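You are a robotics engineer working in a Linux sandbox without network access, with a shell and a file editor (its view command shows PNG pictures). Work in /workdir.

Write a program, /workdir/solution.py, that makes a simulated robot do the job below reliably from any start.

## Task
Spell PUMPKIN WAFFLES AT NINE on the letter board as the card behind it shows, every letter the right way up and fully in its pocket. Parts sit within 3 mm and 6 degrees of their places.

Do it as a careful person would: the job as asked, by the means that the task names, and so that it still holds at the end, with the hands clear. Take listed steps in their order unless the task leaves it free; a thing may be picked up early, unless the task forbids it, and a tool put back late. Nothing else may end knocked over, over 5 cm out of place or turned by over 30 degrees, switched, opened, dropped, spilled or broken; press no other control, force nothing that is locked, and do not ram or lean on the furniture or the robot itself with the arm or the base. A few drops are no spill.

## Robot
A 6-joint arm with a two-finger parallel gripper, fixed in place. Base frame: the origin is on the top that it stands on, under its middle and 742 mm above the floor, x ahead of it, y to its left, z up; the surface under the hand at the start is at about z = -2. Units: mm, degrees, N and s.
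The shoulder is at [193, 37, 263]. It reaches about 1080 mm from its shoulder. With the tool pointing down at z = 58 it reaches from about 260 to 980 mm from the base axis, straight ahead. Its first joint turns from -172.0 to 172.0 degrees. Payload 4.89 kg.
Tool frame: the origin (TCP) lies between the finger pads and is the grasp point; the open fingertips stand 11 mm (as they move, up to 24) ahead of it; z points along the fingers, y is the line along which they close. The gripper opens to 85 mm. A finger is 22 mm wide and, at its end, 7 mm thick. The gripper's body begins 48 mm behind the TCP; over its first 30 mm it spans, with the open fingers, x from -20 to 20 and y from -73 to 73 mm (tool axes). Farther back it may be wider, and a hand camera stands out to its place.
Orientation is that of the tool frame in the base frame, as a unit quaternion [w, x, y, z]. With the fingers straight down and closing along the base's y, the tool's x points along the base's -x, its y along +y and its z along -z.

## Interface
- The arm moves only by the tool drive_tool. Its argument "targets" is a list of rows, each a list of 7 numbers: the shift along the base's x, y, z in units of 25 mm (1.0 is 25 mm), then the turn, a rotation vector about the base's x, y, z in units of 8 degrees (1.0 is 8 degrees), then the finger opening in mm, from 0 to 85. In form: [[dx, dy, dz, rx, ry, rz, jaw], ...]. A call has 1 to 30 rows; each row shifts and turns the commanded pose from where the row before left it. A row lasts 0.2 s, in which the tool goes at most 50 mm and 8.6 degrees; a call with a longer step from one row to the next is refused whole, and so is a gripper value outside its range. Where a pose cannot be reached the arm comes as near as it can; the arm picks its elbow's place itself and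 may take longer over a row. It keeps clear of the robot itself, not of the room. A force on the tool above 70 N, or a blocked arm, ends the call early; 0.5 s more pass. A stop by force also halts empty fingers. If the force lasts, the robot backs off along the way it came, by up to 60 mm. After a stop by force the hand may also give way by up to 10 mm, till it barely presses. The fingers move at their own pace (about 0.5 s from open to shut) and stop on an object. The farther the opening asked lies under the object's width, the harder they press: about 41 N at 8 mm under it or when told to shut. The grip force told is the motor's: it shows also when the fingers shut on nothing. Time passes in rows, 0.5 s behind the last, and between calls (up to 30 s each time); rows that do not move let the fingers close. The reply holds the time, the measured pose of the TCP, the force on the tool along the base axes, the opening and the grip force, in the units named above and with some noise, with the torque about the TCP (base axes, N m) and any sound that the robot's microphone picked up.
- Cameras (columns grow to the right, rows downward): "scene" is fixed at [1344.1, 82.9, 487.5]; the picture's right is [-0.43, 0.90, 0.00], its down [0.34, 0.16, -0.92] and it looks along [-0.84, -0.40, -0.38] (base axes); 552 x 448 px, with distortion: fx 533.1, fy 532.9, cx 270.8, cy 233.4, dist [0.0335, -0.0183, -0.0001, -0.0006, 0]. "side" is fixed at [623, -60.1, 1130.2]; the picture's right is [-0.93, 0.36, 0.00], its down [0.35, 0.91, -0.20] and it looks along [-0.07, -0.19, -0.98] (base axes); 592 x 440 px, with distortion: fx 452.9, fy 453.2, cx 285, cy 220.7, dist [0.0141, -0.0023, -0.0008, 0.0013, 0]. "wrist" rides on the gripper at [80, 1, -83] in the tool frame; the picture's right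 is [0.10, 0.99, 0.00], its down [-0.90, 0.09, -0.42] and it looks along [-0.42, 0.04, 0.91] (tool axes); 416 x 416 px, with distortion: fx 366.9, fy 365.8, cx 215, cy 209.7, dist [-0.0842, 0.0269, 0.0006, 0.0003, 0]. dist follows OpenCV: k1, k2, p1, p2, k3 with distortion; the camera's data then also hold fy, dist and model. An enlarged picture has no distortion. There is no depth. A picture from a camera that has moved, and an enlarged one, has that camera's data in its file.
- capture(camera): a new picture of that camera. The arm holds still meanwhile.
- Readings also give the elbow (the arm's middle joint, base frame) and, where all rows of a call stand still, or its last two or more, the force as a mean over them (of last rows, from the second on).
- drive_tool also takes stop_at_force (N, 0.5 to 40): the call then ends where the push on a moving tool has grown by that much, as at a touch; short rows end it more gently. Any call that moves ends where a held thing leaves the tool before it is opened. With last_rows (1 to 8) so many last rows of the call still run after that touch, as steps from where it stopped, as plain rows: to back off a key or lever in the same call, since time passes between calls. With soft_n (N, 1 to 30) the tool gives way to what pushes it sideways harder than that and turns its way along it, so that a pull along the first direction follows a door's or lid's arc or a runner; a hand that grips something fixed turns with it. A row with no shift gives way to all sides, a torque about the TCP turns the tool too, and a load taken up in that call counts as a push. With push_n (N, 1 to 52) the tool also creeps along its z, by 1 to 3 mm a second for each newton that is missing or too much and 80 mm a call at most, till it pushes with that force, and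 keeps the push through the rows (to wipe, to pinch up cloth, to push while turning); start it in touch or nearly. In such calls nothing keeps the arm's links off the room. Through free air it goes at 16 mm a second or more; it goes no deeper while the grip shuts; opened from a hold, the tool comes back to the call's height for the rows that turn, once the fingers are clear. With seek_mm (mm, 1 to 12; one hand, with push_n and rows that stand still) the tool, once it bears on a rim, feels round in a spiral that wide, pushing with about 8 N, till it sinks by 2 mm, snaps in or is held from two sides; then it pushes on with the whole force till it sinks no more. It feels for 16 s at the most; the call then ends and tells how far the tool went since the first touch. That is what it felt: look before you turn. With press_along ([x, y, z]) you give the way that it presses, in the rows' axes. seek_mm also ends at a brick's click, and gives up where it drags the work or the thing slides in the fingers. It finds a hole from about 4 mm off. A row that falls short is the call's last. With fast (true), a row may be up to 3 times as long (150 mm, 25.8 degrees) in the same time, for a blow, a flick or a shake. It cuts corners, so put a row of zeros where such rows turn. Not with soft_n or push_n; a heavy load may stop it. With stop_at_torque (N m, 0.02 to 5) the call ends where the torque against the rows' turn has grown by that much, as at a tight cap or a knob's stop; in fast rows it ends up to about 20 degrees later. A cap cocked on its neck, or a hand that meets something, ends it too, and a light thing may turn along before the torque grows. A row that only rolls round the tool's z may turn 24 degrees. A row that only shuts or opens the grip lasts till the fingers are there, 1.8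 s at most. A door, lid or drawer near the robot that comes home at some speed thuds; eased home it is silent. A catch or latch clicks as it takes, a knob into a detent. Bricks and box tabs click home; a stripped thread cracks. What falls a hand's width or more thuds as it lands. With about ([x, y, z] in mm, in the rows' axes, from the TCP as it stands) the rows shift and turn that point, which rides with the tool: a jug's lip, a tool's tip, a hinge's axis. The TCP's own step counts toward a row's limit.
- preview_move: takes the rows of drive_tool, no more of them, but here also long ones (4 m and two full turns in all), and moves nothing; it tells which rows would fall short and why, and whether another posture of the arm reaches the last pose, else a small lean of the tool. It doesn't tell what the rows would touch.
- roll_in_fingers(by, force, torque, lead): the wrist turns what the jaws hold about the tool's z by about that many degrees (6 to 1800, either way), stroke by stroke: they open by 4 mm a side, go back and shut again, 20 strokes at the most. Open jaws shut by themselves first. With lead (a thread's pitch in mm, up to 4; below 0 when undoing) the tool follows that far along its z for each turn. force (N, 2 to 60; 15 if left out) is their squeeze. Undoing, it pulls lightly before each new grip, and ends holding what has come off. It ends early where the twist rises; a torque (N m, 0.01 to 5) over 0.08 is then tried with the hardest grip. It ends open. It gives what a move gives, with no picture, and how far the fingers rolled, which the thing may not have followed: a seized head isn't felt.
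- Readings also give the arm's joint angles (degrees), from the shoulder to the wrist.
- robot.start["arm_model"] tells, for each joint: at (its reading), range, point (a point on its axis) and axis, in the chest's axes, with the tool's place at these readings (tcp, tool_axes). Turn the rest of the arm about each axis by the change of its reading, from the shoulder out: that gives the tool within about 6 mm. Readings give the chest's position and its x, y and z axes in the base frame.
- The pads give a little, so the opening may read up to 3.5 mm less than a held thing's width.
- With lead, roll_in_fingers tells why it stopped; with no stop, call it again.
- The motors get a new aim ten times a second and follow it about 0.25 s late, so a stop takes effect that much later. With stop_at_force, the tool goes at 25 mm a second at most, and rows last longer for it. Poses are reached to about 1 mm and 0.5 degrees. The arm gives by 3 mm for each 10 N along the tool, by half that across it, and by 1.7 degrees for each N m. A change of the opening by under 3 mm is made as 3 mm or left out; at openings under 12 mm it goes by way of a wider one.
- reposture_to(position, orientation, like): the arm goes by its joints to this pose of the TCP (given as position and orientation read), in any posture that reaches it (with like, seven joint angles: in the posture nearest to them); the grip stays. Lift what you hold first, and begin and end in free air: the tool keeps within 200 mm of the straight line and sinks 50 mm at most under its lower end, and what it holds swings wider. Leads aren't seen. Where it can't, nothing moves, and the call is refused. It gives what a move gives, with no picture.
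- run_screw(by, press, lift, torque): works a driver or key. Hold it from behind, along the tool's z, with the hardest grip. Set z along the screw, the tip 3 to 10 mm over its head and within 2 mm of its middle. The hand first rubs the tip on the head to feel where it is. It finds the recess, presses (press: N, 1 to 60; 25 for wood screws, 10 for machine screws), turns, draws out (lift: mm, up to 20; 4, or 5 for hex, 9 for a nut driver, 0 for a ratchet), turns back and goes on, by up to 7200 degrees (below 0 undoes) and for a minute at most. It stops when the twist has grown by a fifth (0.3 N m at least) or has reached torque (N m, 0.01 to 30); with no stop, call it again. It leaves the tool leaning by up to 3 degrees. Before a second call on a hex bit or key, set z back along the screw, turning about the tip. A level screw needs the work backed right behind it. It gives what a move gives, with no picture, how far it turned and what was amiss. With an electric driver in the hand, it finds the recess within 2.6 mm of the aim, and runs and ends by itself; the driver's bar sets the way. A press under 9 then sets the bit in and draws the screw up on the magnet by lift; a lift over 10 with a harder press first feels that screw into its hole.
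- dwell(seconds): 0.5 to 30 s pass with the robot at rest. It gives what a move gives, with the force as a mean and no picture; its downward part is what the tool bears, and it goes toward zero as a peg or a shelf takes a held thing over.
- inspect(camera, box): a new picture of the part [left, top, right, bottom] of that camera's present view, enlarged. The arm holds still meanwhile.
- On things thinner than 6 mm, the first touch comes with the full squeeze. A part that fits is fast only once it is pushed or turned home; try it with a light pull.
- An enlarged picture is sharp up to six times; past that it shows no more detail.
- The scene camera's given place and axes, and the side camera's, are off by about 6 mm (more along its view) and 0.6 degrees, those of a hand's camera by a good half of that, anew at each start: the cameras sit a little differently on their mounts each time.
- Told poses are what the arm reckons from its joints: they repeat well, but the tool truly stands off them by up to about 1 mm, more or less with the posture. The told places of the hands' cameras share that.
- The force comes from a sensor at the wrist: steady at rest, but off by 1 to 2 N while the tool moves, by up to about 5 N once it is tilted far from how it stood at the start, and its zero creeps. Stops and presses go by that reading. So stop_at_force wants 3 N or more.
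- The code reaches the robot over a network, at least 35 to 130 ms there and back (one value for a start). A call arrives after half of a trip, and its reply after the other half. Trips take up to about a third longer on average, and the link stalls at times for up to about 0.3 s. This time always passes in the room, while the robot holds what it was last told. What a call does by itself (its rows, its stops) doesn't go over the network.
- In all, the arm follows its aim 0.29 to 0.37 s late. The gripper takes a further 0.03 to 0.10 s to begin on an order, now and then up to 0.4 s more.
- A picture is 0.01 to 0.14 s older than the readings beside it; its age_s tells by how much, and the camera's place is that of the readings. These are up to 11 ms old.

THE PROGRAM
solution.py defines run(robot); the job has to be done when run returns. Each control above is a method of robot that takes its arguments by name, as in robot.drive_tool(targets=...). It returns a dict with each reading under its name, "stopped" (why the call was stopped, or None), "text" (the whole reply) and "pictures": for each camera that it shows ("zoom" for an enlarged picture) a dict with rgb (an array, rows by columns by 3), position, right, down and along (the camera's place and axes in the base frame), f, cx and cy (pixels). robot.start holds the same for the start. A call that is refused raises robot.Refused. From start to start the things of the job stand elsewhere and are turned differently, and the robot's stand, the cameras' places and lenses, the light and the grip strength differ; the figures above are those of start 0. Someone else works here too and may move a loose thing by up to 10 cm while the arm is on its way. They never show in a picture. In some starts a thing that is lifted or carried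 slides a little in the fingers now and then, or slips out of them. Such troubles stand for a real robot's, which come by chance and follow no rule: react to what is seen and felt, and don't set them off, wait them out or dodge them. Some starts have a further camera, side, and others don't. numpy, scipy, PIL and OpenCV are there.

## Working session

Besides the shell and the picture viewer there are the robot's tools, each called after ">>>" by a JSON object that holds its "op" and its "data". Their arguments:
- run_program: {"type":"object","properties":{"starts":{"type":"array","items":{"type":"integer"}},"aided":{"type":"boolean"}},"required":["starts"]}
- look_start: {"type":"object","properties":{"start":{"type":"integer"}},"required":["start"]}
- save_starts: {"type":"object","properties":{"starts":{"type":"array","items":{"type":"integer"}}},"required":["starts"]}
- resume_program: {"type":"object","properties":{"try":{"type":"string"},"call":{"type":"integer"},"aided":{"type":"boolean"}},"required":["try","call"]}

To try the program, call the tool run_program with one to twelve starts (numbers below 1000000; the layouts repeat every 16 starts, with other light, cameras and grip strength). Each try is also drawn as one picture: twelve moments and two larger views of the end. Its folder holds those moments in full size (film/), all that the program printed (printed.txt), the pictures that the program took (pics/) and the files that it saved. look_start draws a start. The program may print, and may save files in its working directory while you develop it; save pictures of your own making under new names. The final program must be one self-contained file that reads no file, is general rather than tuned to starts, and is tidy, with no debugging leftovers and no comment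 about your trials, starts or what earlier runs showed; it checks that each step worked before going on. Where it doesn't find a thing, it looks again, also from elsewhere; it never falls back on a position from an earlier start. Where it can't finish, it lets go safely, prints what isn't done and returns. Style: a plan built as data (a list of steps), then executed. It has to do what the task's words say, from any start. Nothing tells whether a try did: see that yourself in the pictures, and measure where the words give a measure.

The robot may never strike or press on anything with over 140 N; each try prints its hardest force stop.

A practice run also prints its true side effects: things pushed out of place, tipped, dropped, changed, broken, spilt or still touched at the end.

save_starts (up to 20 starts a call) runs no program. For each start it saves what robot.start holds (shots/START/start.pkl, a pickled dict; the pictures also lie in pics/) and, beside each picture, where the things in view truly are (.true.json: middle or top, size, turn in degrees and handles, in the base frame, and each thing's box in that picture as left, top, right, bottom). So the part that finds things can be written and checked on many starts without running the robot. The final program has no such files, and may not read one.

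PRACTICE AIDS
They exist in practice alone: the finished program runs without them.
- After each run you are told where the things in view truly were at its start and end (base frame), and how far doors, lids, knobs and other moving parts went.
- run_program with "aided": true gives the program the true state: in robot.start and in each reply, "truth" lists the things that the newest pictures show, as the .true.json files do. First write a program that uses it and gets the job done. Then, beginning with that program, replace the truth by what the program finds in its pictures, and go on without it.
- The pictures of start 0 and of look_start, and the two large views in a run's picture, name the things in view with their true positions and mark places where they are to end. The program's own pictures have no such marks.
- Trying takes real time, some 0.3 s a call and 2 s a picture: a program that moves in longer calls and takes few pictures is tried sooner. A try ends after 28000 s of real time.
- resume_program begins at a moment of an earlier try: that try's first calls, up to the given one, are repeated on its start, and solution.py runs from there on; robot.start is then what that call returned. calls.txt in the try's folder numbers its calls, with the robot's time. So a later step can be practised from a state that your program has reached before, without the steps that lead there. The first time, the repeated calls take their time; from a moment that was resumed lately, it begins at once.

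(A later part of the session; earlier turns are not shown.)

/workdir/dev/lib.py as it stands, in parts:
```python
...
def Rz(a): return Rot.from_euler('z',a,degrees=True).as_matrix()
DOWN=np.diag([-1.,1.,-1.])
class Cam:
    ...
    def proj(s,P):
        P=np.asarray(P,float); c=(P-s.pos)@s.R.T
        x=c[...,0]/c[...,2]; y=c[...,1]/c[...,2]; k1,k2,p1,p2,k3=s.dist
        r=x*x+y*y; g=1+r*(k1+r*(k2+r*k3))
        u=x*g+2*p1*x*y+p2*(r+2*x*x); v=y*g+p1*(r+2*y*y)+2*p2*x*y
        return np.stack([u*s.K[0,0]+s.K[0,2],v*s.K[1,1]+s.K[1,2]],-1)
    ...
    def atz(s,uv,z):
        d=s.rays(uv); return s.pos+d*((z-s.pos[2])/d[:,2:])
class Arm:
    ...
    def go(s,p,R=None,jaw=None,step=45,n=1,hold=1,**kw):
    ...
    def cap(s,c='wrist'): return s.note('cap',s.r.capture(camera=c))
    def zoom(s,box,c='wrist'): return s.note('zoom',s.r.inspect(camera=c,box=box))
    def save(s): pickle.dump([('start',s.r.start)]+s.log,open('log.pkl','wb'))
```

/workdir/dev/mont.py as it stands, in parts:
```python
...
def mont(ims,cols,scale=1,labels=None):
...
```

View /workdir/dev/m.png

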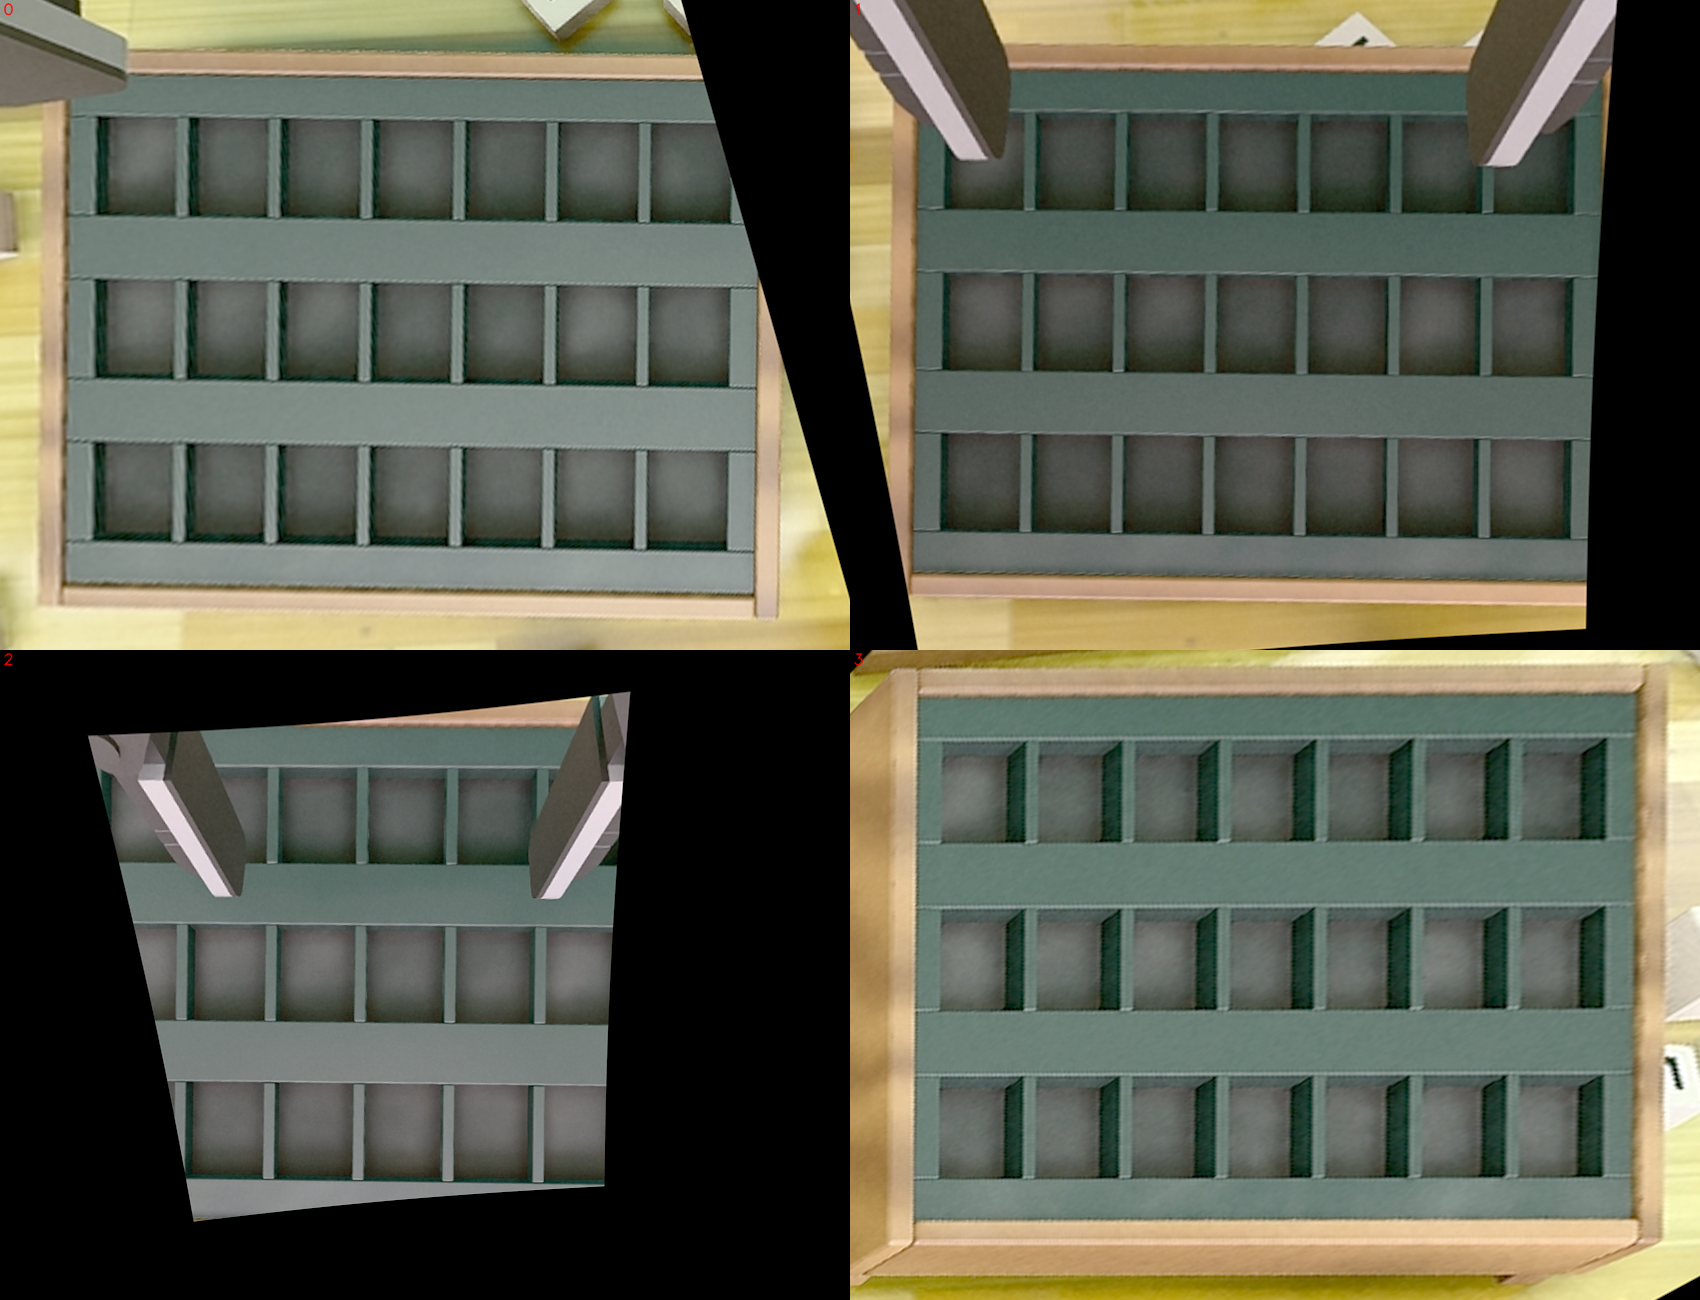

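```bash
cd /workdir; cat >> dev/lib.py <<'EOF'
O=np.array([60.,0,263])
def ik(p,R):
    z=R[:,2]; W2=p-242*z; d=W2-O; rho=np.hypot(*d[:2])
    if rho<135: return None
    a=np.arctan2(d[1],d[0])-np.arcsin(134/rho); e=np.array([np.cos(a),np.sin(a),0]); l=np.array([-e[1],e[0],0])
    k=np.cross(l,z); k/=np.linalg.norm(k); W1=W2+100*k; r=(W1-O)@e; h=W1[2]-O[2]; D=np.hypot(r,h)
    c=(D*D-425**2-392**2)/(2*425*392)
    if abs(c)>1: return None
    j2=np.pi/2-np.arctan2(h,r)-np.arccos((425**2+D*D-392**2)/(2*425*D))
    return np.degrees([a,j2,np.arccos(c),np.arctan2(np.cross(k,R[:,0])@z,k@R[:,0])])
EOF
python3 -c "
import sys; sys.path.insert(0,'dev')
from lib import *
s=pickle.load(open('shots/0/start.pkl','rb'))
c=Cam(s['pictures']['side'])
print(c.atz([[142,171],[146,203],[148,263],[218,245],[359,102],[402,168],[192,275],[385,266]],16).round())
print(ik(np.array([354,-78,26.]),Rz(-111)@DOWN))
"
cat dev/lib.py > solution.py; cat >> solution.py <<'EOF'
def run(robot):
    a=Arm(robot)
    B=Rz(170)@Rot.from_euler('x',12,degrees=True).as_matrix(); bo=np.array([500,-373,45.])
    def slew(p,yaw,R=None):
        y0=slew.y; n=int(abs(yaw-y0)//120)+1; p0=a.p.copy()
        for i in range(1,n+1): a.go(p0+(np.array(p)-p0)*i/n,Rz(y0+(yaw-y0)*i/n)@DOWN if (R is None or i<n) else R,hold=0)
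        slew.y=yaw
    slew.y=0
    try:
        # board views
        for yaw,h,off in [(-10,230,0),(-100,230,0),(-190,230,0),(80,230,0)]:
            slew(bo+[0,0,h]-Rz(yaw)@[45,0,0],yaw); a.cap()
        for yaw,flip in [(-10,180),(-190,0)]:
            R=B@Rz(flip)@DOWN
            slew(bo+[0,0,130],yaw,R); a.cap()
            for u,v in [(-114,67),(0,0),(114,-67),(114,67),(-114,-67)]:
                a.go(bo+B@[u,v,55],R,jaw=50); a.cap()
            a.go(bo+B@[0,0,55],R); a.zoom([110,20,310,220]); 
            a.go(bo+[0,0,200],Rz(yaw)@DOWN,jaw=85)
        T=[t['centre'][:2] for t in robot.start['truth']]+EXTRA
        T.sort(key=lambda t:np.arctan2(t[1]+373,t[0]-500))
        for t in T:
            t=np.array([*t,16.]); az=np.degrees(np.arctan2(t[1],t[0]-60)); r=np.hypot(t[0]-60,t[1])
            yaw=az if r>650 else (az-165 if r<330 else az-90)
            if t[1]<-500 and 300<t[0]<450: yaw=-100
            R=Rz(yaw)@DOWN; p=t+[0,0,105]+Rz(yaw)@[-8,0,0]
            if r<330: p=t+[0,0,170]+Rz(yaw)@[-70,0,0]
            if r>800: p=t+[0,0,105]+Rz(yaw)@[-45,0,0]
            if ik(p,R) is None: print('no ik',t); continue
            a.go([*a.p[:2],190],hold=0); slew([*p[:2],190],yaw); a.go(p,R)
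            c=Cam(a.cap()['pictures']['wrist']); u=c.proj(t); h=c.K[0,0]*34/((t-c.pos)@c.R[2])
            a.zoom([int(np.clip(x,0,416)) for x in (u[0]-h,u[1]-h,u[0]+h,u[1]+h)])
        # touch the table
        a.go([*a.p[:2],190],hold=0); slew([600,-120,190],-10)
        for jaw in (85,50,40,20,0):
            a.go([600,-120,32],jaw=jaw,hold=3); r=a.go([600,-120,10],step=1,stop_at_force=4,hold=0); print('touch',jaw,r['position'],r['force'],r['stopped'])
            r=robot.dwell(seconds=0.5); print(r['position'],r['force'])
            r=robot.drive_tool(targets=[[0,0,0.8,0,0,0,jaw]]); print('after +20',r['position']); a.p=np.array(r['position'])
    finally: a.save()
EOF
```

```text
[[ 837. -524.   16.]
 [ 853. -440.   16.]
 [ 895. -293.   16.]
 [ 719. -273.   16.]
 [ 244. -499.   16.]
 [ 212. -291.   16.]
 [ 803. -226.   16.]
 [ 353.  -76.   16.]]
[-40.99706088  21.1063266  155.96597807  70.00293912]
```

```bash
cd /workdir; echo 'EXTRA=[[843,-524],[859,-440],[902,-294],[724,-274],[244,-501],[211,-293]]' >> solution.py
```

```text
(no output)
```

>>> {"op": "run_program", "data": {"starts": [0], "aided": true}}

```text
start 0: the program ran to its end; ended at 184 s after 174 calls; force stops 0; side effects: none; picture: runs/005_start0/film.png
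truly, at the start (base frame, mm): letter p tile middle [810.0, -227.0, 7.0], turned 83.0 degrees; letter u tile middle [348.0, -514.0, 7.0], turned -58.0 degrees; letter m tile middle [354.0, -78.0, 7.0], turned -111.0 degrees; letter p tile middle [264.0, -178.0, 7.0], turned 111.0 degrees; letter k tile middle [462.0, -201.0, 7.0], turned -170.0 degrees; letter i tile middle [421.0, -530.0, 7.0], turned -57.0 degrees; letter n tile middle [107.0, -436.0, 7.0], turned 53.0 degrees; letter w tile middle [182.0, -231.0, 7.0], turned 16.0 degrees; letter a tile middle [778.0, -362.0, 7.0], turned -67.0 degrees; letter f tile middle [719.0, -548.0, 7.0], turned -171.0 degrees; letter f tile middle [234.0, -380.0, 7.0], turned -5.0 degrees; letter l tile middle [675.0, -634.0, 7.0], turned -34.0 degrees; letter e tile middle [308.0, -323.0, 7.0], turned 73.0 degrees; letter s tile middle [116.0, -557.0, 7.0], turned -169.0 degrees; letter a tile middle [726.0, -453.0, 7.0], turned -83.0 degrees; letter t tile middle [170.0, -158.0, 7.0], turned -10.0 degrees
truly, at the end (base frame, mm): letter p tile middle [810.0, -227.0, 7.0], turned 83.0 degrees; letter u tile middle [348.0, -514.0, 7.0], turned -58.0 degrees; letter m tile middle [354.0, -78.0, 7.0], turned -111.0 degrees; letter p tile middle [264.0, -178.0, 7.0], turned 111.0 degrees; letter k tile middle [462.0, -201.0, 7.0], turned -170.0 degrees; letter i tile middle [421.0, -530.0, 7.0], turned -57.0 degrees; letter n tile middle [107.0, -436.0, 7.0], turned 53.0 degrees; letter w tile middle [182.0, -231.0, 7.0], turned 16.0 degrees; letter a tile middle [778.0, -362.0, 7.0], turned -67.0 degrees; letter f tile middle [719.0, -548.0, 7.0], turned -171.0 degrees; letter f tile middle [234.0, -380.0, 7.0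], turned -5.0 degrees; letter l tile middle [675.0, -634.0, 7.0], turned -34.0 degrees; letter e tile middle [308.0, -323.0, 7.0], turned 73.0 degrees; letter s tile middle [116.0, -557.0, 7.0], turned -169.0 degrees; letter a tile middle [726.0, -453.0, 7.0], turned -83.0 degrees; letter t tile middle [170.0, -158.0, 7.0], turned -10.0 degrees
ies on the row's line, as far along as the tool got t 161.6 []
touch 50 [599.8, -120.3, 18.6] [0.6, -0.3, 0.8] stopped in row 16: the force on the tool changed by as much as was asked; the commanded pose now lies on the row's line, as far along as the tool got
[599.8, -120.3, 18.7] [0.6, -0.5, 0.6]
after +20 [599.5, -120.0, 38.5]
go [ 600 -120   32] err [0.6 0.1 0.3] [-0.01 -0.11  0.02] F [0.0, -0.3, 0.9] w 39.9 0.1 J [-26.5, 34.5, 0.0, 115.5, 150.1, 90.0, -16.5] None t 165.1 []
go [ 600 -120   10] err [ 0.4  0.4 10.3] [-0.01 -0.11  0.02] F [0.3, -0.1, 1.2] w 39.9 0.1 J [-26.5, 36.0, 0.0, 115.5, 151.6, 90.0, -16.5] stopped in row 15: the force on the tool changed by as much as was asked; the commanded pose now lies on the row's line, as far along as the tool got t 168.7 []
touch 40 [600.4, -119.6, 20.3] [0.3, -0.1, 1.2] stopped in row 15: the force on the tool changed by as much as was asked; the commanded pose now lies on the row's line, as far along as the tool got
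[600.4, -119.6, 20.3] [0.2, -0.1, 1.1]
after +20 [600.3, -119.6, 40.1]
go [ 600 -120   32] err [-0.5 -0.7 -0.4] [-0.01 -0.11  0.02] F [0.2, -0.4, 0.7] w 20.1 0.2 J [-26.6, 34.5, 0.0, 115.6, 150.2, 90.0, -16.6] None t 172.1 []
go [ 600 -120   10] err [-0.1 -0.6 11.9] [-0.01 -0.11  0.02] F [0.2, -0.6, 1.4] w 20.1 0.0 J [-26.6, 35.8, 0.0, 115.6, 151.5, 90.0, -16.6] stopped in row 13: the force on the tool changed by as much as was asked; the commanded pose now lies on the row's line, as far along as the tool got t 175.2 []
touch 20 [599.9, -120.6, 21.9] [0.2, -0.6, 1.4] stopped in row 13: the force on the tool changed by as much as was asked; the commanded pose now lies on the row's line, as far along as the tool got
[599.9, -120.6, 22.0] [0.4, -0.5, 0.9]
after +20 [599.9, -120.9, 42.0]
go [ 600 -120   32] err [ 0.3  0.7 -0.6] [-0.13 -0.22  0.02] F [0.1, -0.3, 0.8] w 0.0 31.5 J [-26.5, 34.5, 0.0, 115.6, 150.3, 90.0, -16.4] None t 178.7 []
go [ 600 -120   10] err [-0.3  0.5 11.7] [-0.01 -0.11  0.02] F [0.3, -0.2, 0.7] w 0.0 30.6 J [-26.5, 35.8, 0.0, 115.7, 151.6, 90.0, -16.5] stopped in row 13: the force on the tool changed by as much as was asked; the commanded pose now lies on the row's line, as far along as the tool got t 181.8 []
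touch 0 [599.7, -119.5, 21.7] [0.3, -0.2, 0.7] stopped in row 13: the force on the tool changed by as much as was asked; the commanded pose now lies on the row's line, as far along as the tool got
[599.8, -119.6, 21.7] [0.4, -0.3, 0.5]
after +20 [599.6, -119.2, 41.8]
```

```bash
cd /workdir; grep -n "touch 85\|no ik" runs/005_start0/printed.txt | cut -c1-100; head -45 runs/005_start0/printed.txt | cut -c1-150;  python3 - <<'EOF'
import sys; sys.path.insert(0,'dev')
from lib import *; from mont import mont
L=pickle.load(open('runs/005_start0/log.pkl','rb'))
P=[(k,p['rgb']) for k,(t,r) in enumerate(L) if t!='start' for p in r.get('pictures',{}).values()]
P=P[:18]+[p for p in P[18:] if L[p[0]][0]=='zoom']
mont([p for k,p in P],8,.6,labels=[k for k,p in P])
EOF
```

```text
95:touch 85 [598.1, -119.7, 10.5] [0.0, -0.2, 0.5] None
go [ 455.7 -365.2  275. ] err [-0.1  0.6 -0.8] [0.01 0.11 0.24] F [-0.1, -0.3, 0.0] w 85.1 0.2 J [-57.1, 9.0, 0.0, 106.1, 115.0, 90.1, -47.2] None t 1
go [ 507.8 -328.7  275. ] err [-0.2 -0.1 -0.3] [ 0.12  0.4  -0.14] F [0.2, -0.1, 0.5] w 85.1 0.1 J [-50.1, 11.4, 0.0, 103.1, 114.2, 90.3, 49.9] None t
go [ 544.3 -380.8  275. ] err [-1.1  0.1 -0.3] [ 0.36  0.2  -0.21] F [0.0, 0.3, 0.2] w 85.1 0.1 J [-50.8, 19.0, 0.0, 93.1, 111.7, 89.9, 139.4] None t 
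go [ 526.9 -393.   275. ] err [-1.   0.3 -0.5] [-0.16  0.01  0.34] F [0.3, 0.0, 0.2] w 85.1 0.0 J [-52.8, 18.1, 0.0, 94.4, 112.6, 90.1, 46.9] None t 1
go [ 509.6 -405.1  275. ] err [-1.6  0.5  0.1] [ 0.08 -0.35 -0.1 ] F [0.7, 0.1, 0.3] w 85.1 0.2 J [-55.0, 17.3, 0.0, 95.5, 112.9, 89.8, -44.9] None t 
go [ 492.2 -417.3  275. ] err [-1.9  0.8 -0.5] [-0.03 -0.32 -0.14] F [0.1, 0.0, 0.7] w 85.1 0.1 J [-57.1, 16.7, 0.0, 96.4, 113.3, 89.8, -136.9] None t
go [ 500. -373.  175.] err [-1.5  0.3 -0.6] [-0.09  0.11 -0.04] F [-0.3, -1.1, 0.9] w 85.1 0.2 J [-49.8, 20.2, 0.0, 112.2, 140.1, 99.3, -40.5] None t 
go [ 602.9 -446.1  112.7] err [-1.6  0.6 -0.2] [-0.08  0.23  0.06] F [-0.5, -0.7, 1.3] w 50.2 0.0 J [-47.1, 39.2, 0.0, 91.6, 138.0, 99.7, -37.8] None 
go [ 502.  -361.7   98.8] err [-1.3  0.3 -0.5] [-0.1   0.    0.08] F [-0.2, -1.1, 0.9] w 50.2 0.1 J [-48.9, 28.0, 0.0, 115.8, 151.5, 99.4, -39.6] None
go [ 401.1 -277.4   84.9] err [-2.1  0.3 -0.6] [-0.1   0.    0.08] F [-0.7, -1.2, 0.8] w 50.2 0.1 J [-51.9, 18.7, 0.0, 137.5, 164.4, 99.0, -42.6] None
go [ 378.3 -406.5  112.7] err [-1.4  0.1 -0.4] [0.03 0.11 0.07] F [0.0, -0.2, 0.6] w 50.2 0.0 J [-63.7, 20.8, 0.0, 126.0, 156.5, 97.2, -54.4] None t 2
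go [ 625.6 -317.    84.9] err [-1.   0.1 -0.6] [-0.09  0.12  0.07] F [-0.3, -0.9, 1.2] w 50.2 0.1 J [-37.2, 37.0, 0.0, 100.8, 143.3, 100.8, -27.8] Non
go [ 502.  -361.7   98.8] err [-1.6  0.3 -0.1] [-0.1   0.    0.08] F [-0.4, -0.9, 0.6] w 50.2 0.1 J [-48.9, 28.0, 0.0, 115.8, 151.4, 99.4, -39.6] None
go [ 500. -373.  245.] err [-1.8  0.5  0.3] [-0.12 -0.1   0.13] F [0.4, 0.2, 0.3] w 85.1 0.1 J [-53.8, 15.5, 0.0, 102.8, 118.4, 90.0, -44.0] None t 31
go [ 500. -373.  210.] err [-1.5 -0.1 -0.5] [0.25 0.06 0.1 ] F [-0.1, -0.1, 0.3] w 85.1 0.0 J [-53.9, 18.2, 0.0, 105.0, 123.1, 89.9, 46.1] None t 34.0
go [ 500. -373.  175.] err [-1.6 -0.2 -0.3] [-0.21  0.1  -0.17] F [-0.1, -0.8, 1.1] w 85.1 0.0 J [-49.8, 20.2, 0.0, 112.1, 140.0, 99.4, 139.8] None t 
go [ 602.9 -446.1  112.7] err [-1.6 -0.  -0.9] [-0.08  0.21 -0.17] F [-0.4, -0.5, 1.1] w 50.2 0.0 J [-47.1, 39.3, 0.0, 91.4, 137.9, 99.8, 142.5] None 
go [ 502.  -361.7   98.8] err [-1.7 -0.2 -0.6] [ 0.13 -0.04 -0.15] F [-0.1, -1.0, 0.9] w 50.2 0.0 J [-49.1, 28.0, 0.0, 115.7, 151.2, 99.2, 140.4] None
go [ 401.1 -277.4   84.9] err [-1.3  0.2 -0.3] [ 0.13 -0.04 -0.15] F [0.4, -0.5, 0.8] w 50.2 0.0 J [-52.0, 18.7, 0.0, 137.3, 163.9, 98.8, 137.5] None 
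go [ 378.3 -406.5  112.7] err [-1.9 -0.1  0.2] [ 0.25  0.08 -0.05] F [-0.2, -0.1, 0.8] w 50.2 0.0 J [-63.8, 20.8, 0.0, 125.9, 156.1, 97.0, 125.7] None
go [ 625.6 -317.    84.9] err [-1.4  0.3  0.1] [ 0.25  0.08 -0.05] F [-0.2, -0.6, 1.1] w 50.2 0.2 J [-37.3, 36.9, 0.0, 100.8, 143.1, 100.6, 152.3] Non
go [ 502.  -361.7   98.8] err [-2.2  0.   0.2] [ 0.24 -0.05 -0.15] F [0.1, -0.6, 0.8] w 50.2 0.0 J [-49.1, 27.9, 0.0, 115.8, 151.1, 99.2, 140.4] None 
go [ 500. -373.  245.] err [-2.1 -0.1  0.4] [ 0.23 -0.02  0.13] F [-0.4, 0.5, 0.2] w 85.1 0.1 J [-54.0, 15.6, 0.0, 102.5, 118.0, 89.8, 136.0] None t 4
go [ 500. -373.  190.] err [-1.8 -0.3  0. ] [ 0.23 -0.02  0.13] F [-0.1, 0.1, 0.3] w 85.1 0.0 J [-54.0, 19.7, 0.0, 106.3, 125.8, 89.8, 136.0] None t 5
go [ 241.3 -376.7  190. ] err [-2.   0.5 -0.2] [ 0.14 -0.09 -0.12] F [0.1, -0.1, -0.1] w 85.1 0.1 J [-83.3, -0.2, 0.0, 131.0, 130.6, 89.9, 72.2] None 
go [ 241.3 -376.7  121. ] err [-1.8 -0.1  0.3] [ 0.11  0.02 -0.12] F [0.0, 0.2, 0.9] w 85.1 0.0 J [-83.2, 9.2, 0.0, 135.3, 144.4, 90.1, 72.3] None t 5
go [ 241.3 -376.7  190. ] err [-1.6  0.1  0.2] [-0.02  0.11 -0.12] F [0.2, 0.3, 0.0] w 85.1 0.0 J [-83.2, -0.3, 0.0, 131.0, 130.8, 90.0, 72.3] None t 
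go [ 115.  -435.1  190. ] err [-2.6 -0.3  0.4] [ 0.02 -0.34 -0.19] F [0.6, 0.0, 0.4] w 85.1 0.0 J [-101.2, 2.6, 0.0, 128.0, 130.5, 89.6, 72.9] None t 
go [ 115.  -435.1  121. ] err [-1.6  0.4 -0.1] [ 0.01 -0.23 -0.19] F [-0.2, 0.2, 0.6] w 85.1 0.0 J [-100.9, 11.6, 0.0, 132.2, 143.8, 89.8, 73.1] None 
go [ 115.  -435.1  190. ] err [-1.2  0.   0.5] [-0.01  0.11 -0.19] F [0.1, 0.3, 0.2] w 85.1 0.2 J [-100.8, 2.6, 0.0, 128.0, 130.7, 90.1, 73.2] None t 
go [ 124.  -556.2  190. ] err [-1.2 -0.3  0.1] [0.34 0.13 0.22] F [0.2, 0.2, 0.3] w 85.1 0.1 J [-97.3, 18.0, 0.0, 108.8, 126.4, 90.1, 76.7] None t 59.
go [ 124.  -556.2  121. ] err [-1.7  0.1  0. ] [0.11 0.01 0.22] F [0.1, -0.2, 0.7] w 85.1 0.0 J [-97.4, 24.5, 0.0, 112.5, 136.9, 90.1, 76.6] None t 61
go [ 124.  -556.2  190. ] err [-1.8  0.3  0.4] [-0.01  0.11  0.22] F [0.3, -0.6, 0.0] w 85.1 0.0 J [-97.4, 17.8, 0.0, 109.1, 126.9, 90.1, 76.6] None t
go [ 251.5 -498.2  190. ] err [-1.   0.3  0.2] [ 0.09  0.13 -0.02] F [-0.3, -0.2, 0.1] w 85.1 0.0 J [-83.6, 14.7, 0.0, 113.3, 127.9, 90.1, 76.3] None 
go [ 251.5 -498.2  121. ] err [-1.3  0.1  0.3] [ 0.25 -0.07 -0.13] F [0.2, 0.0, 0.5] w 85.1 0.0 J [-83.7, 21.8, 0.0, 116.8, 138.4, 90.0, 76.2] None t 
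go [ 251.5 -498.2  190. ] err [-1.4  0.5  0.1] [ 0.11  0.02 -0.13] F [0.0, -0.1, -0.4] w 85.1 0.0 J [-83.7, 14.7, 0.0, 113.4, 128.0, 90.0, 76.2] None 
go [ 349.4 -506.1  190. ] err [-1.2 -0.2  0. ] [-0.06  0.25  0.18] F [0.0, 0.2, 0.5] w 85.1 0.0 J [-73.6, 20.5, 0.0, 105.3, 125.8, 90.2, 26.2] None t 
go [ 349.4 -506.1  121. ] err [-1.4  0.2  0.5] [-0.07  0.09  0.02] F [0.0, 0.2, 0.6] w 85.1 0.2 J [-73.6, 26.7, 0.0, 108.7, 135.5, 90.1, 26.3] None t 
go [ 349.4 -506.1  190. ] err [-1.6  0.1  0.4] [-0.15  0.18  0.02] F [0.0, -0.1, 0.0] w 85.1 0.0 J [-73.6, 20.4, 0.0, 105.4, 125.9, 90.1, 26.3] None t
go [ 422.4 -522.1  190. ] err [-1.2 -0.1  0.2] [0.03 0.32 0.02] F [0.3, -0.3, 0.3] w 85.1 0.0 J [-67.4, 26.6, 0.0, 95.9, 122.4, 90.3, 32.6] None t 72.
go [ 422.4 -522.1  121. ] err [-1.4 -0.2 -0.1] [-0.07  0.09  0.02] F [0.4, 0.3, 0.7] w 85.1 0.1 J [-67.5, 32.2, 0.0, 99.2, 131.5, 90.1, 32.5] None t 7
go [ 422.4 -522.1  190. ] err [-1.7  0.2  0.2] [-0.07  0.09  0.02] F [0.0, 0.4, -0.1] w 85.1 0.2 J [-67.5, 26.5, 0.0, 96.1, 122.7, 90.1, 32.5] None t 
go [ 643.7 -601.7  190. ] err [-2.4 -0.2 -0.1] [0.26 0.02 0.23] F [-0.1, 0.2, 0.4] w 85.1 0.0 J [-55.2, 53.9, 0.0, 48.1, 101.8, 89.9, -9.5] None t 76.
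go [ 643.7 -601.7  121. ] err [-2.1 -0.4  0. ] [0.15 0.06 0.08] F [0.1, 0.2, 0.6] w 85.1 0.1 J [-55.2, 57.1, 0.0, 52.3, 109.3, 89.9, -9.4] None t 78.2
go [ 643.7 -601.7  190. ] err [-2.3 -0.3  0.3] [0.15 0.06 0.08] F [0.3, -0.2, 0.2] w 85.1 0.1 J [-55.2, 53.8, 0.0, 48.2, 101.9, 89.9, -9.4] None t 79.
```

View /workdir/dev/m.png

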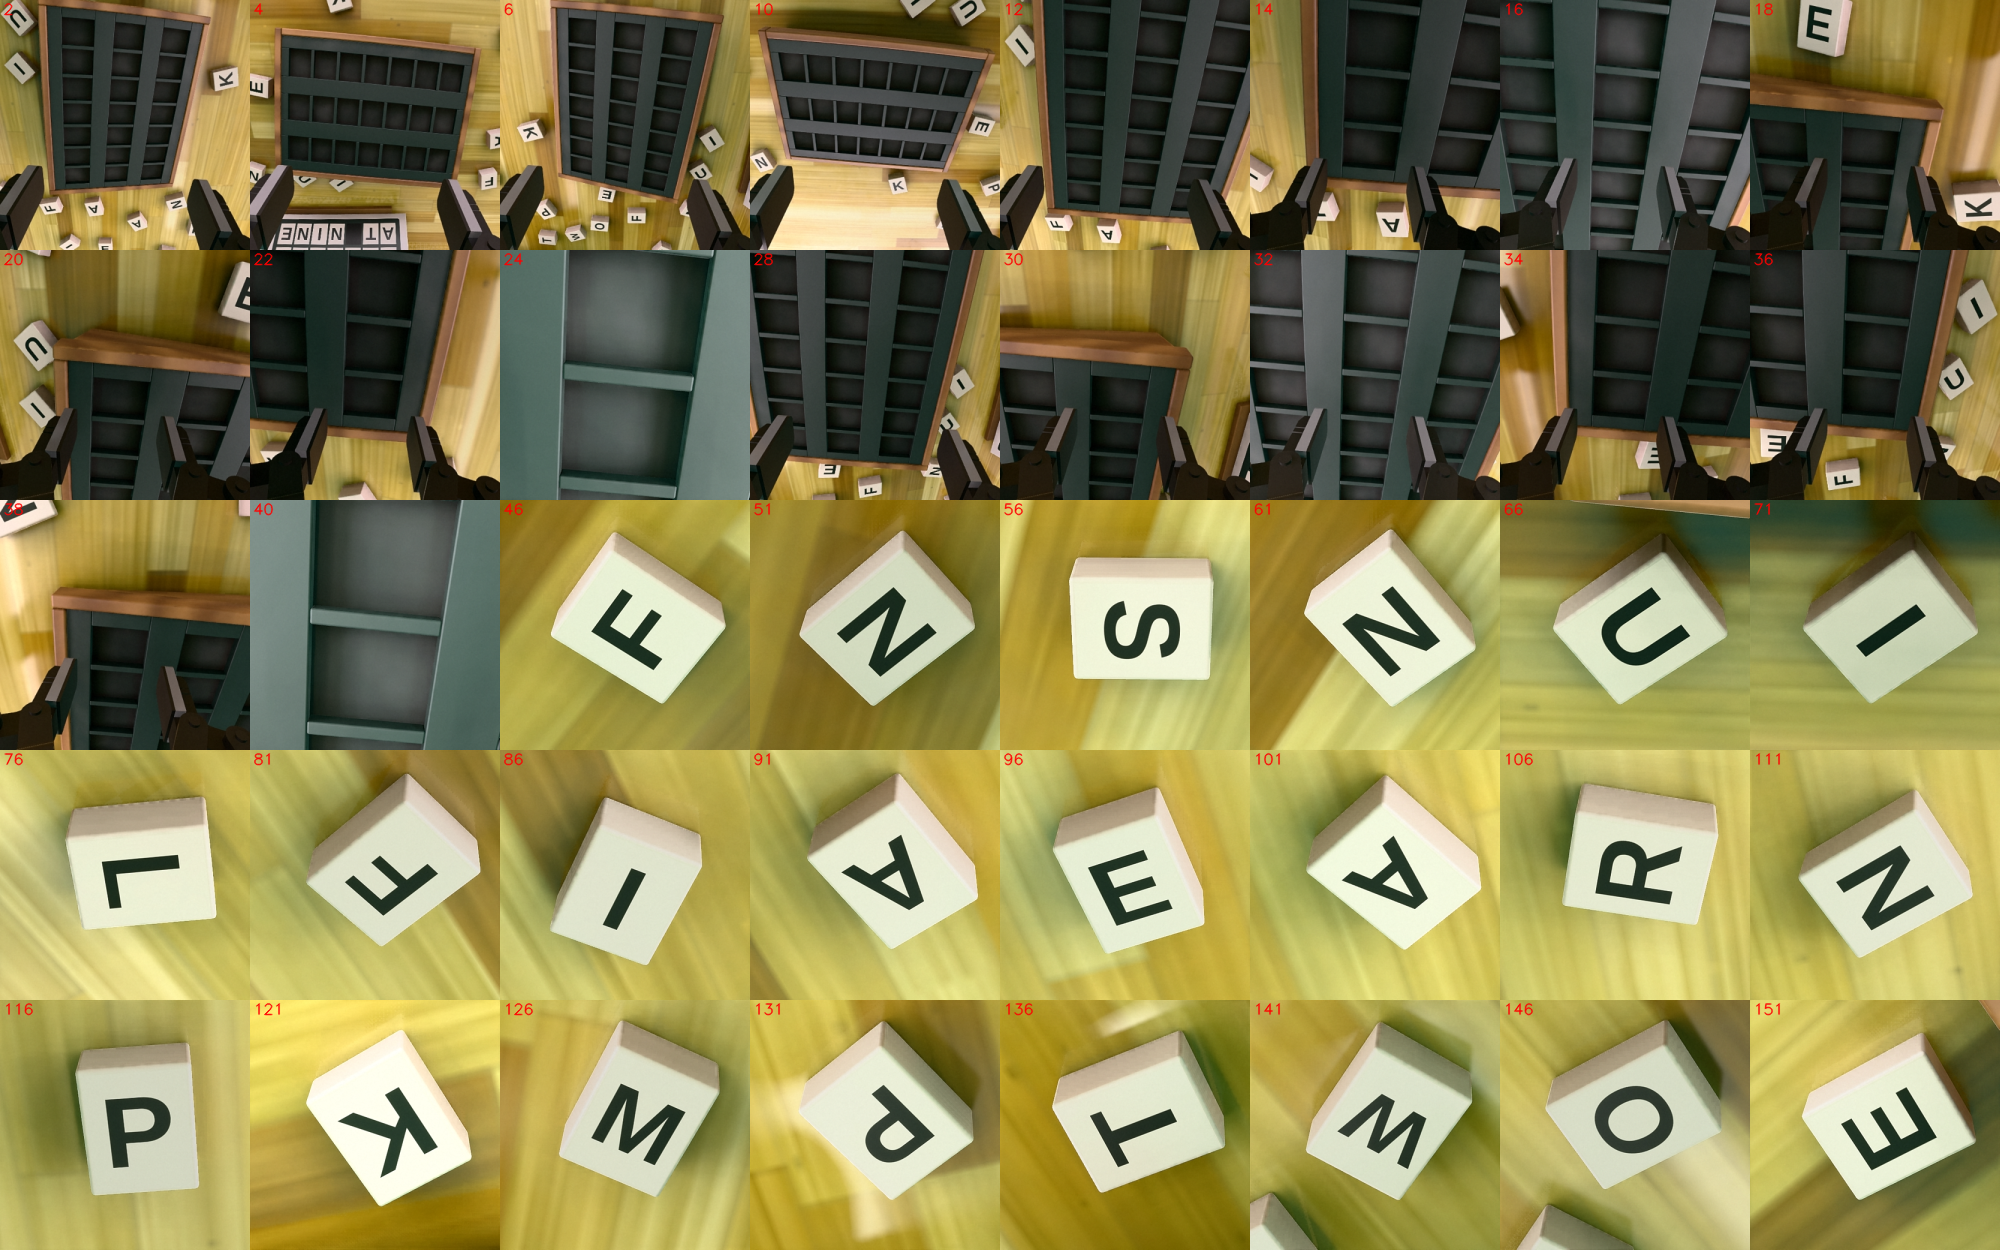

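```bash
cd /workdir; head -5 runs/005_start0/calls.txt | cut -c1-400; cat > dev/b2.py <<'EOF'
import sys; sys.path.insert(0,'dev')
from lib import *; from mont import mont
from scipy.optimize import least_squares
from scipy.ndimage import map_coordinates, gaussian_filter
import copy
L=pickle.load(open('runs/005_start0/log.pkl','rb'))
ks=[2,4,6,10,12,14,16,18,20,22,24,28,30,32,34,36,38,40]
C={k:Cam(list(L[k][1]['pictures'].values())[0]) for k in ks}
G={k:gaussian_filter(np.log(C[k].rgb.astype(float).mean(2)+12),.6) for k in ks}
def cor(c,h):
    d=copy.copy(c); d.pos=c.pos+h[:3]@c.R; d.R=Rot.from_rotvec(h[3:6],degrees=True).as_matrix().T@c.R; return d
def frame(x): return np.array(x[:3]),Rz(x[3])@Rot.from_euler('xy',x[4:6],degrees=True).as_matrix()
# samples: col,row,sx,sy (side), t
S=np.array([(c,r,nx,ny,t) for c in range(-3,4) for r in (-1,0,1) for nx,ny in ((1,0),(-1,0),(0,1),(0,-1)) for t in (-10,-5,0,5,10)],float)
def pts(d):
    px,py,w,h=d
    return np.c_[S[:,0]*px+S[:,2]*w/2+np.abs(S[:,3])*S[:,4],S[:,1]*py+S[:,3]*h/2+np.abs(S[:,2])*S[:,4],0*S[:,0]]
N=np.c_[S[:,2:4],0*S[:,0]]
x=np.r_[499.5,-369.5,44,170,12,0, np.zeros(6), 38,68,33.5,41.5]
def measure(x,k,rng):
    o,R=frame(x); c=cor(C[k],x[6:12]); P=o+pts(x[12:16])@R.T; n=N@R.T
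    ts=np.linspace(-rng,rng,41)
    uv=c.proj(P[:,None]+ts[None,:,None]*n[:,None])
    v=map_coordinates(G[k],[uv[...,1],uv[...,0]],order=3,cval=np.nan)
    g=np.gradient(v,ts,axis=1); ok=np.isfinite(g).all(1); g=np.nan_to_num(g)
    i=g.argmax(1); ok&=(i>1)&(i<39); i=np.clip(i,1,39); a,b,cc=[g[np.arange(len(g)),i+j] for j in (-1,0,1)]
    t=ts[i]+(ts[1]-ts[0])*.5*(a-cc)/(a-2*b+cc-1e-9)
    view=(c.pos-P); view/=np.linalg.norm(view,axis=1)[:,None]; s=(view*n).sum(1)
    ok&=b>.06
    if L[k][0]=='cap': ok&=uv[:,20,1]<250
    q=c.proj(P+t[:,None]*n); tg=c.proj(P+t[:,None]*n+np.cross(n,R[:,2])*.1)-q; m=np.c_[tg[:,1],-tg[:,0]]; m/=np.linalg.norm(m,axis=1)[:,None]
    m*=np.sign(((c.proj(P+t[:,None]*n+.1*n)-q)*m).sum(1))[:,None]
    return np.flatnonzero(ok),q[ok],m[ok],t[ok],s[ok],b[ok]
def res(x,M):
    o,R=frame(x); P=o+pts(x[12:16])@R.T
    return np.concatenate([((cor(C[k],x[6:12]).proj(P[m[0]])-m[1])*m[2]).sum(1)*np.linalg.norm(C[k].pos-o)/C[k].K[0,0] for k,m in M.items()])
for rng in (7,5,4,3,2,2,1.5,1.5):
    M={k:measure(x,k,rng) for k in ks}
    r=least_squares(res,x,args=(M,),loss='cauchy',f_scale=rng/5); x=r.x
    print(rng,x.round(2),np.median(np.abs(r.fun)).round(3),len(r.fun))
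for k in ks:
    i,q,m,t,s,b=measure(x,k,2); 
    print(k,[ (np.round(np.median(t[w]),2),np.round(np.median(s[w]),2),int(w.sum())) if w.any() else None for n in ((1,0),(-1,0),(0,1),(0,-1)) for w in [(S[i,2]==n[0])&(S[i,3]==n[1])]].__repr__().replace('np.float64',''))
np.save('dev/x0.npy',x)
def rect(c,x,res=1,W=170,H=130,c0=(0,0)):
    o,R=frame(x); u,v=np.meshgrid(np.arange(-W,W,res)+c0[0],np.arange(H,-H,-res)+c0[1])
    uv=cor(c,x[6:12]).proj(o+u[...,None]*R[:,0]+v[...,None]*R[:,1]).astype(np.float32)
    im=np.clip(255*(cv2.remap(c.rgb,uv[...,0],uv[...,1],cv2.INTER_CUBIC)/255.)**.6,0,255).astype(np.uint8)
    for p in pts(x[12:16]): cv2.circle(im,(int(round((p[0]-c0[0]+W)/res)),int(round((H-p[1]+c0[1])/res))),1,(255,0,0),-1)
    return im
mont([rect(C[24],x,.1,40,30,(57,0)),rect(C[40],x,.1,40,30,(-57,0)),rect(C[20],x,.1,40,30,(114,80)),rect(C[22],x,.1,40,30,(-114,-80))],2)
EOF
python3 dev/b2.py
```

```text
1 1.6 s drive_tool
2 1.7 s capture
3 4.6 s drive_tool
4 4.6 s capture
5 7.5 s drive_tool
7 [ 4.9933e+02 -3.7163e+02  4.8300e+01  1.7030e+02  1.1940e+01  1.2000e-01
 -3.5600e+00 -2.3100e+00 -7.5200e+00 -1.4000e-01  2.0000e-01  3.0000e-02
  3.7980e+01  6.7000e+01  3.3320e+01  4.1170e+01] 0.135 2263
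5 [ 4.9933e+02 -3.7163e+02  4.8470e+01  1.7030e+02  1.1940e+01  1.2000e-01
 -3.6300e+00 -2.2300e+00 -7.7400e+00 -1.4000e-01  2.1000e-01  2.0000e-02
  3.7990e+01  6.7000e+01  3.3310e+01  4.1210e+01] 0.139 2500
4 [ 4.9932e+02 -3.7163e+02  4.8470e+01  1.7031e+02  1.1940e+01  1.2000e-01
 -3.6200e+00 -2.2400e+00 -7.7400e+00 -1.4000e-01  2.1000e-01  2.0000e-02
  3.7990e+01  6.7010e+01  3.3310e+01  4.1220e+01] 0.141 2515
3 [ 4.9932e+02 -3.7163e+02  4.8480e+01  1.7030e+02  1.1940e+01  1.1000e-01
 -3.6200e+00 -2.2400e+00 -7.7400e+00 -1.4000e-01  2.0000e-01  2.0000e-02
  3.7990e+01  6.7000e+01  3.3300e+01  4.1230e+01] 0.141 2536
2 [ 4.9931e+02 -3.7164e+02  4.8470e+01  1.7031e+02  1.1940e+01  1.1000e-01
 -3.6100e+00 -2.2500e+00 -7.6900e+00 -1.4000e-01  2.1000e-01  2.0000e-02
  3.7990e+01  6.6990e+01  3.3290e+01  4.1230e+01] 0.143 2559
2 [ 4.9931e+02 -3.7164e+02  4.8470e+01  1.7031e+02  1.1940e+01  1.1000e-01
 -3.6100e+00 -2.2500e+00 -7.6900e+00 -1.4000e-01  2.1000e-01  2.0000e-02
  3.7990e+01  6.6990e+01  3.3290e+01  4.1230e+01] 0.143 2559
1.5 [ 4.9931e+02 -3.7164e+02  4.8440e+01  1.7031e+02  1.1940e+01  1.1000e-01
 -3.6200e+00 -2.2600e+00 -7.6500e+00 -1.4000e-01  2.1000e-01  2.0000e-02
  3.7990e+01  6.6990e+01  3.3290e+01  4.1240e+01] 0.142 2555
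1.5 [ 4.9931e+02 -3.7164e+02  4.8450e+01  1.7031e+02  1.1940e+01  1.1000e-01
 -3.6200e+00 -2.2600e+00 -7.6500e+00 -1.4000e-01  2.1000e-01  2.0000e-02
  3.7990e+01  6.6990e+01  3.3290e+01  4.1240e+01] 0.142 2557
2 [((-0.17), (0.27), 90), ((0.11), (-0.32), 75), ((0.07), (0.14), 76), ((-0.16), (-0.27), 76)]
4 [((-0.27), (-0.05), 80), ((0.36), (-0.05), 77), ((-0.15), (-0.13), 70), ((-0.08), (0.11), 105)]
6 [((-0.21), (-0.32), 70), ((0.16), (0.24), 85), ((-0.15), (0.14), 76), ((0.03), (-0.26), 80)]
10 [((-0.04), (-0.04), 95), ((0.04), (-0.05), 98), ((-0.04), (0.51), 105), ((0.01), (-0.57), 74)]
12 [((0.11), (0.21), 60), ((-0.07), (-0.19), 60), ((-0.1), (0.04), 59), ((0.23), (-0.21), 51)]
14 [((0.12), (0.21), 28), ((-0.06), (-0.18), 24), ((0.13), (-0.11), 25), ((0.13), (-0.16), 14)]
16 [((0.2), (0.21), 38), ((-0.15), (-0.18), 33), ((0.15), (-0.12), 27), ((-0.13), (0.06), 28)]
18 [((0.03), (0.42), 10), None, ((0.18), (-0.12), 5), ((-0.1), (0.26), 6)]
20 [((0.2), (0.42), 10), None, ((0.04), (-0.12), 5), ((0.29), (-0.14), 3)]
22 [((0.23), (0.2), 25), ((-0.27), (-0.27), 20), ((0.04), (-0.13), 16), ((0.04), (0.26), 26)]
24 [((0.05), (0.21), 8), ((-0.09), (-0.29), 10), ((0.36), (-0.13), 10), ((-0.67), (-0.16), 10)]
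28 [((0.03), (-0.27), 60), ((-0.05), (0.21), 60), ((-0.12), (0.03), 59), ((0.08), (-0.2), 56)]
30 [None, ((0.24), (0.43), 10), ((0.05), (0.27), 6), ((-1.11), (-0.13), 3)]
32 [((0.22), (-0.17), 33), ((-0.17), (0.21), 38), ((0.18), (-0.13), 29), ((-0.08), (-0.12), 26)]
34 [((0.15), (-0.18), 23), ((-0.16), (0.21), 28), ((0.12), (-0.15), 14), ((0.13), (-0.12), 25)]
36 [((0.26), (-0.27), 20), ((-0.17), (0.2), 25), ((0.16), (0.27), 27), ((0.21), (-0.14), 15)]
38 [None, ((-0.03), (0.43), 10), ((-0.02), (-0.13), 3), ((-0.28), (-0.13), 5)]
40 [((0.11), (-0.29), 10), ((-0.09), (0.32), 10), ((0.17), (-0.15), 10), ((-1.19), (-0.14), 10)]
```

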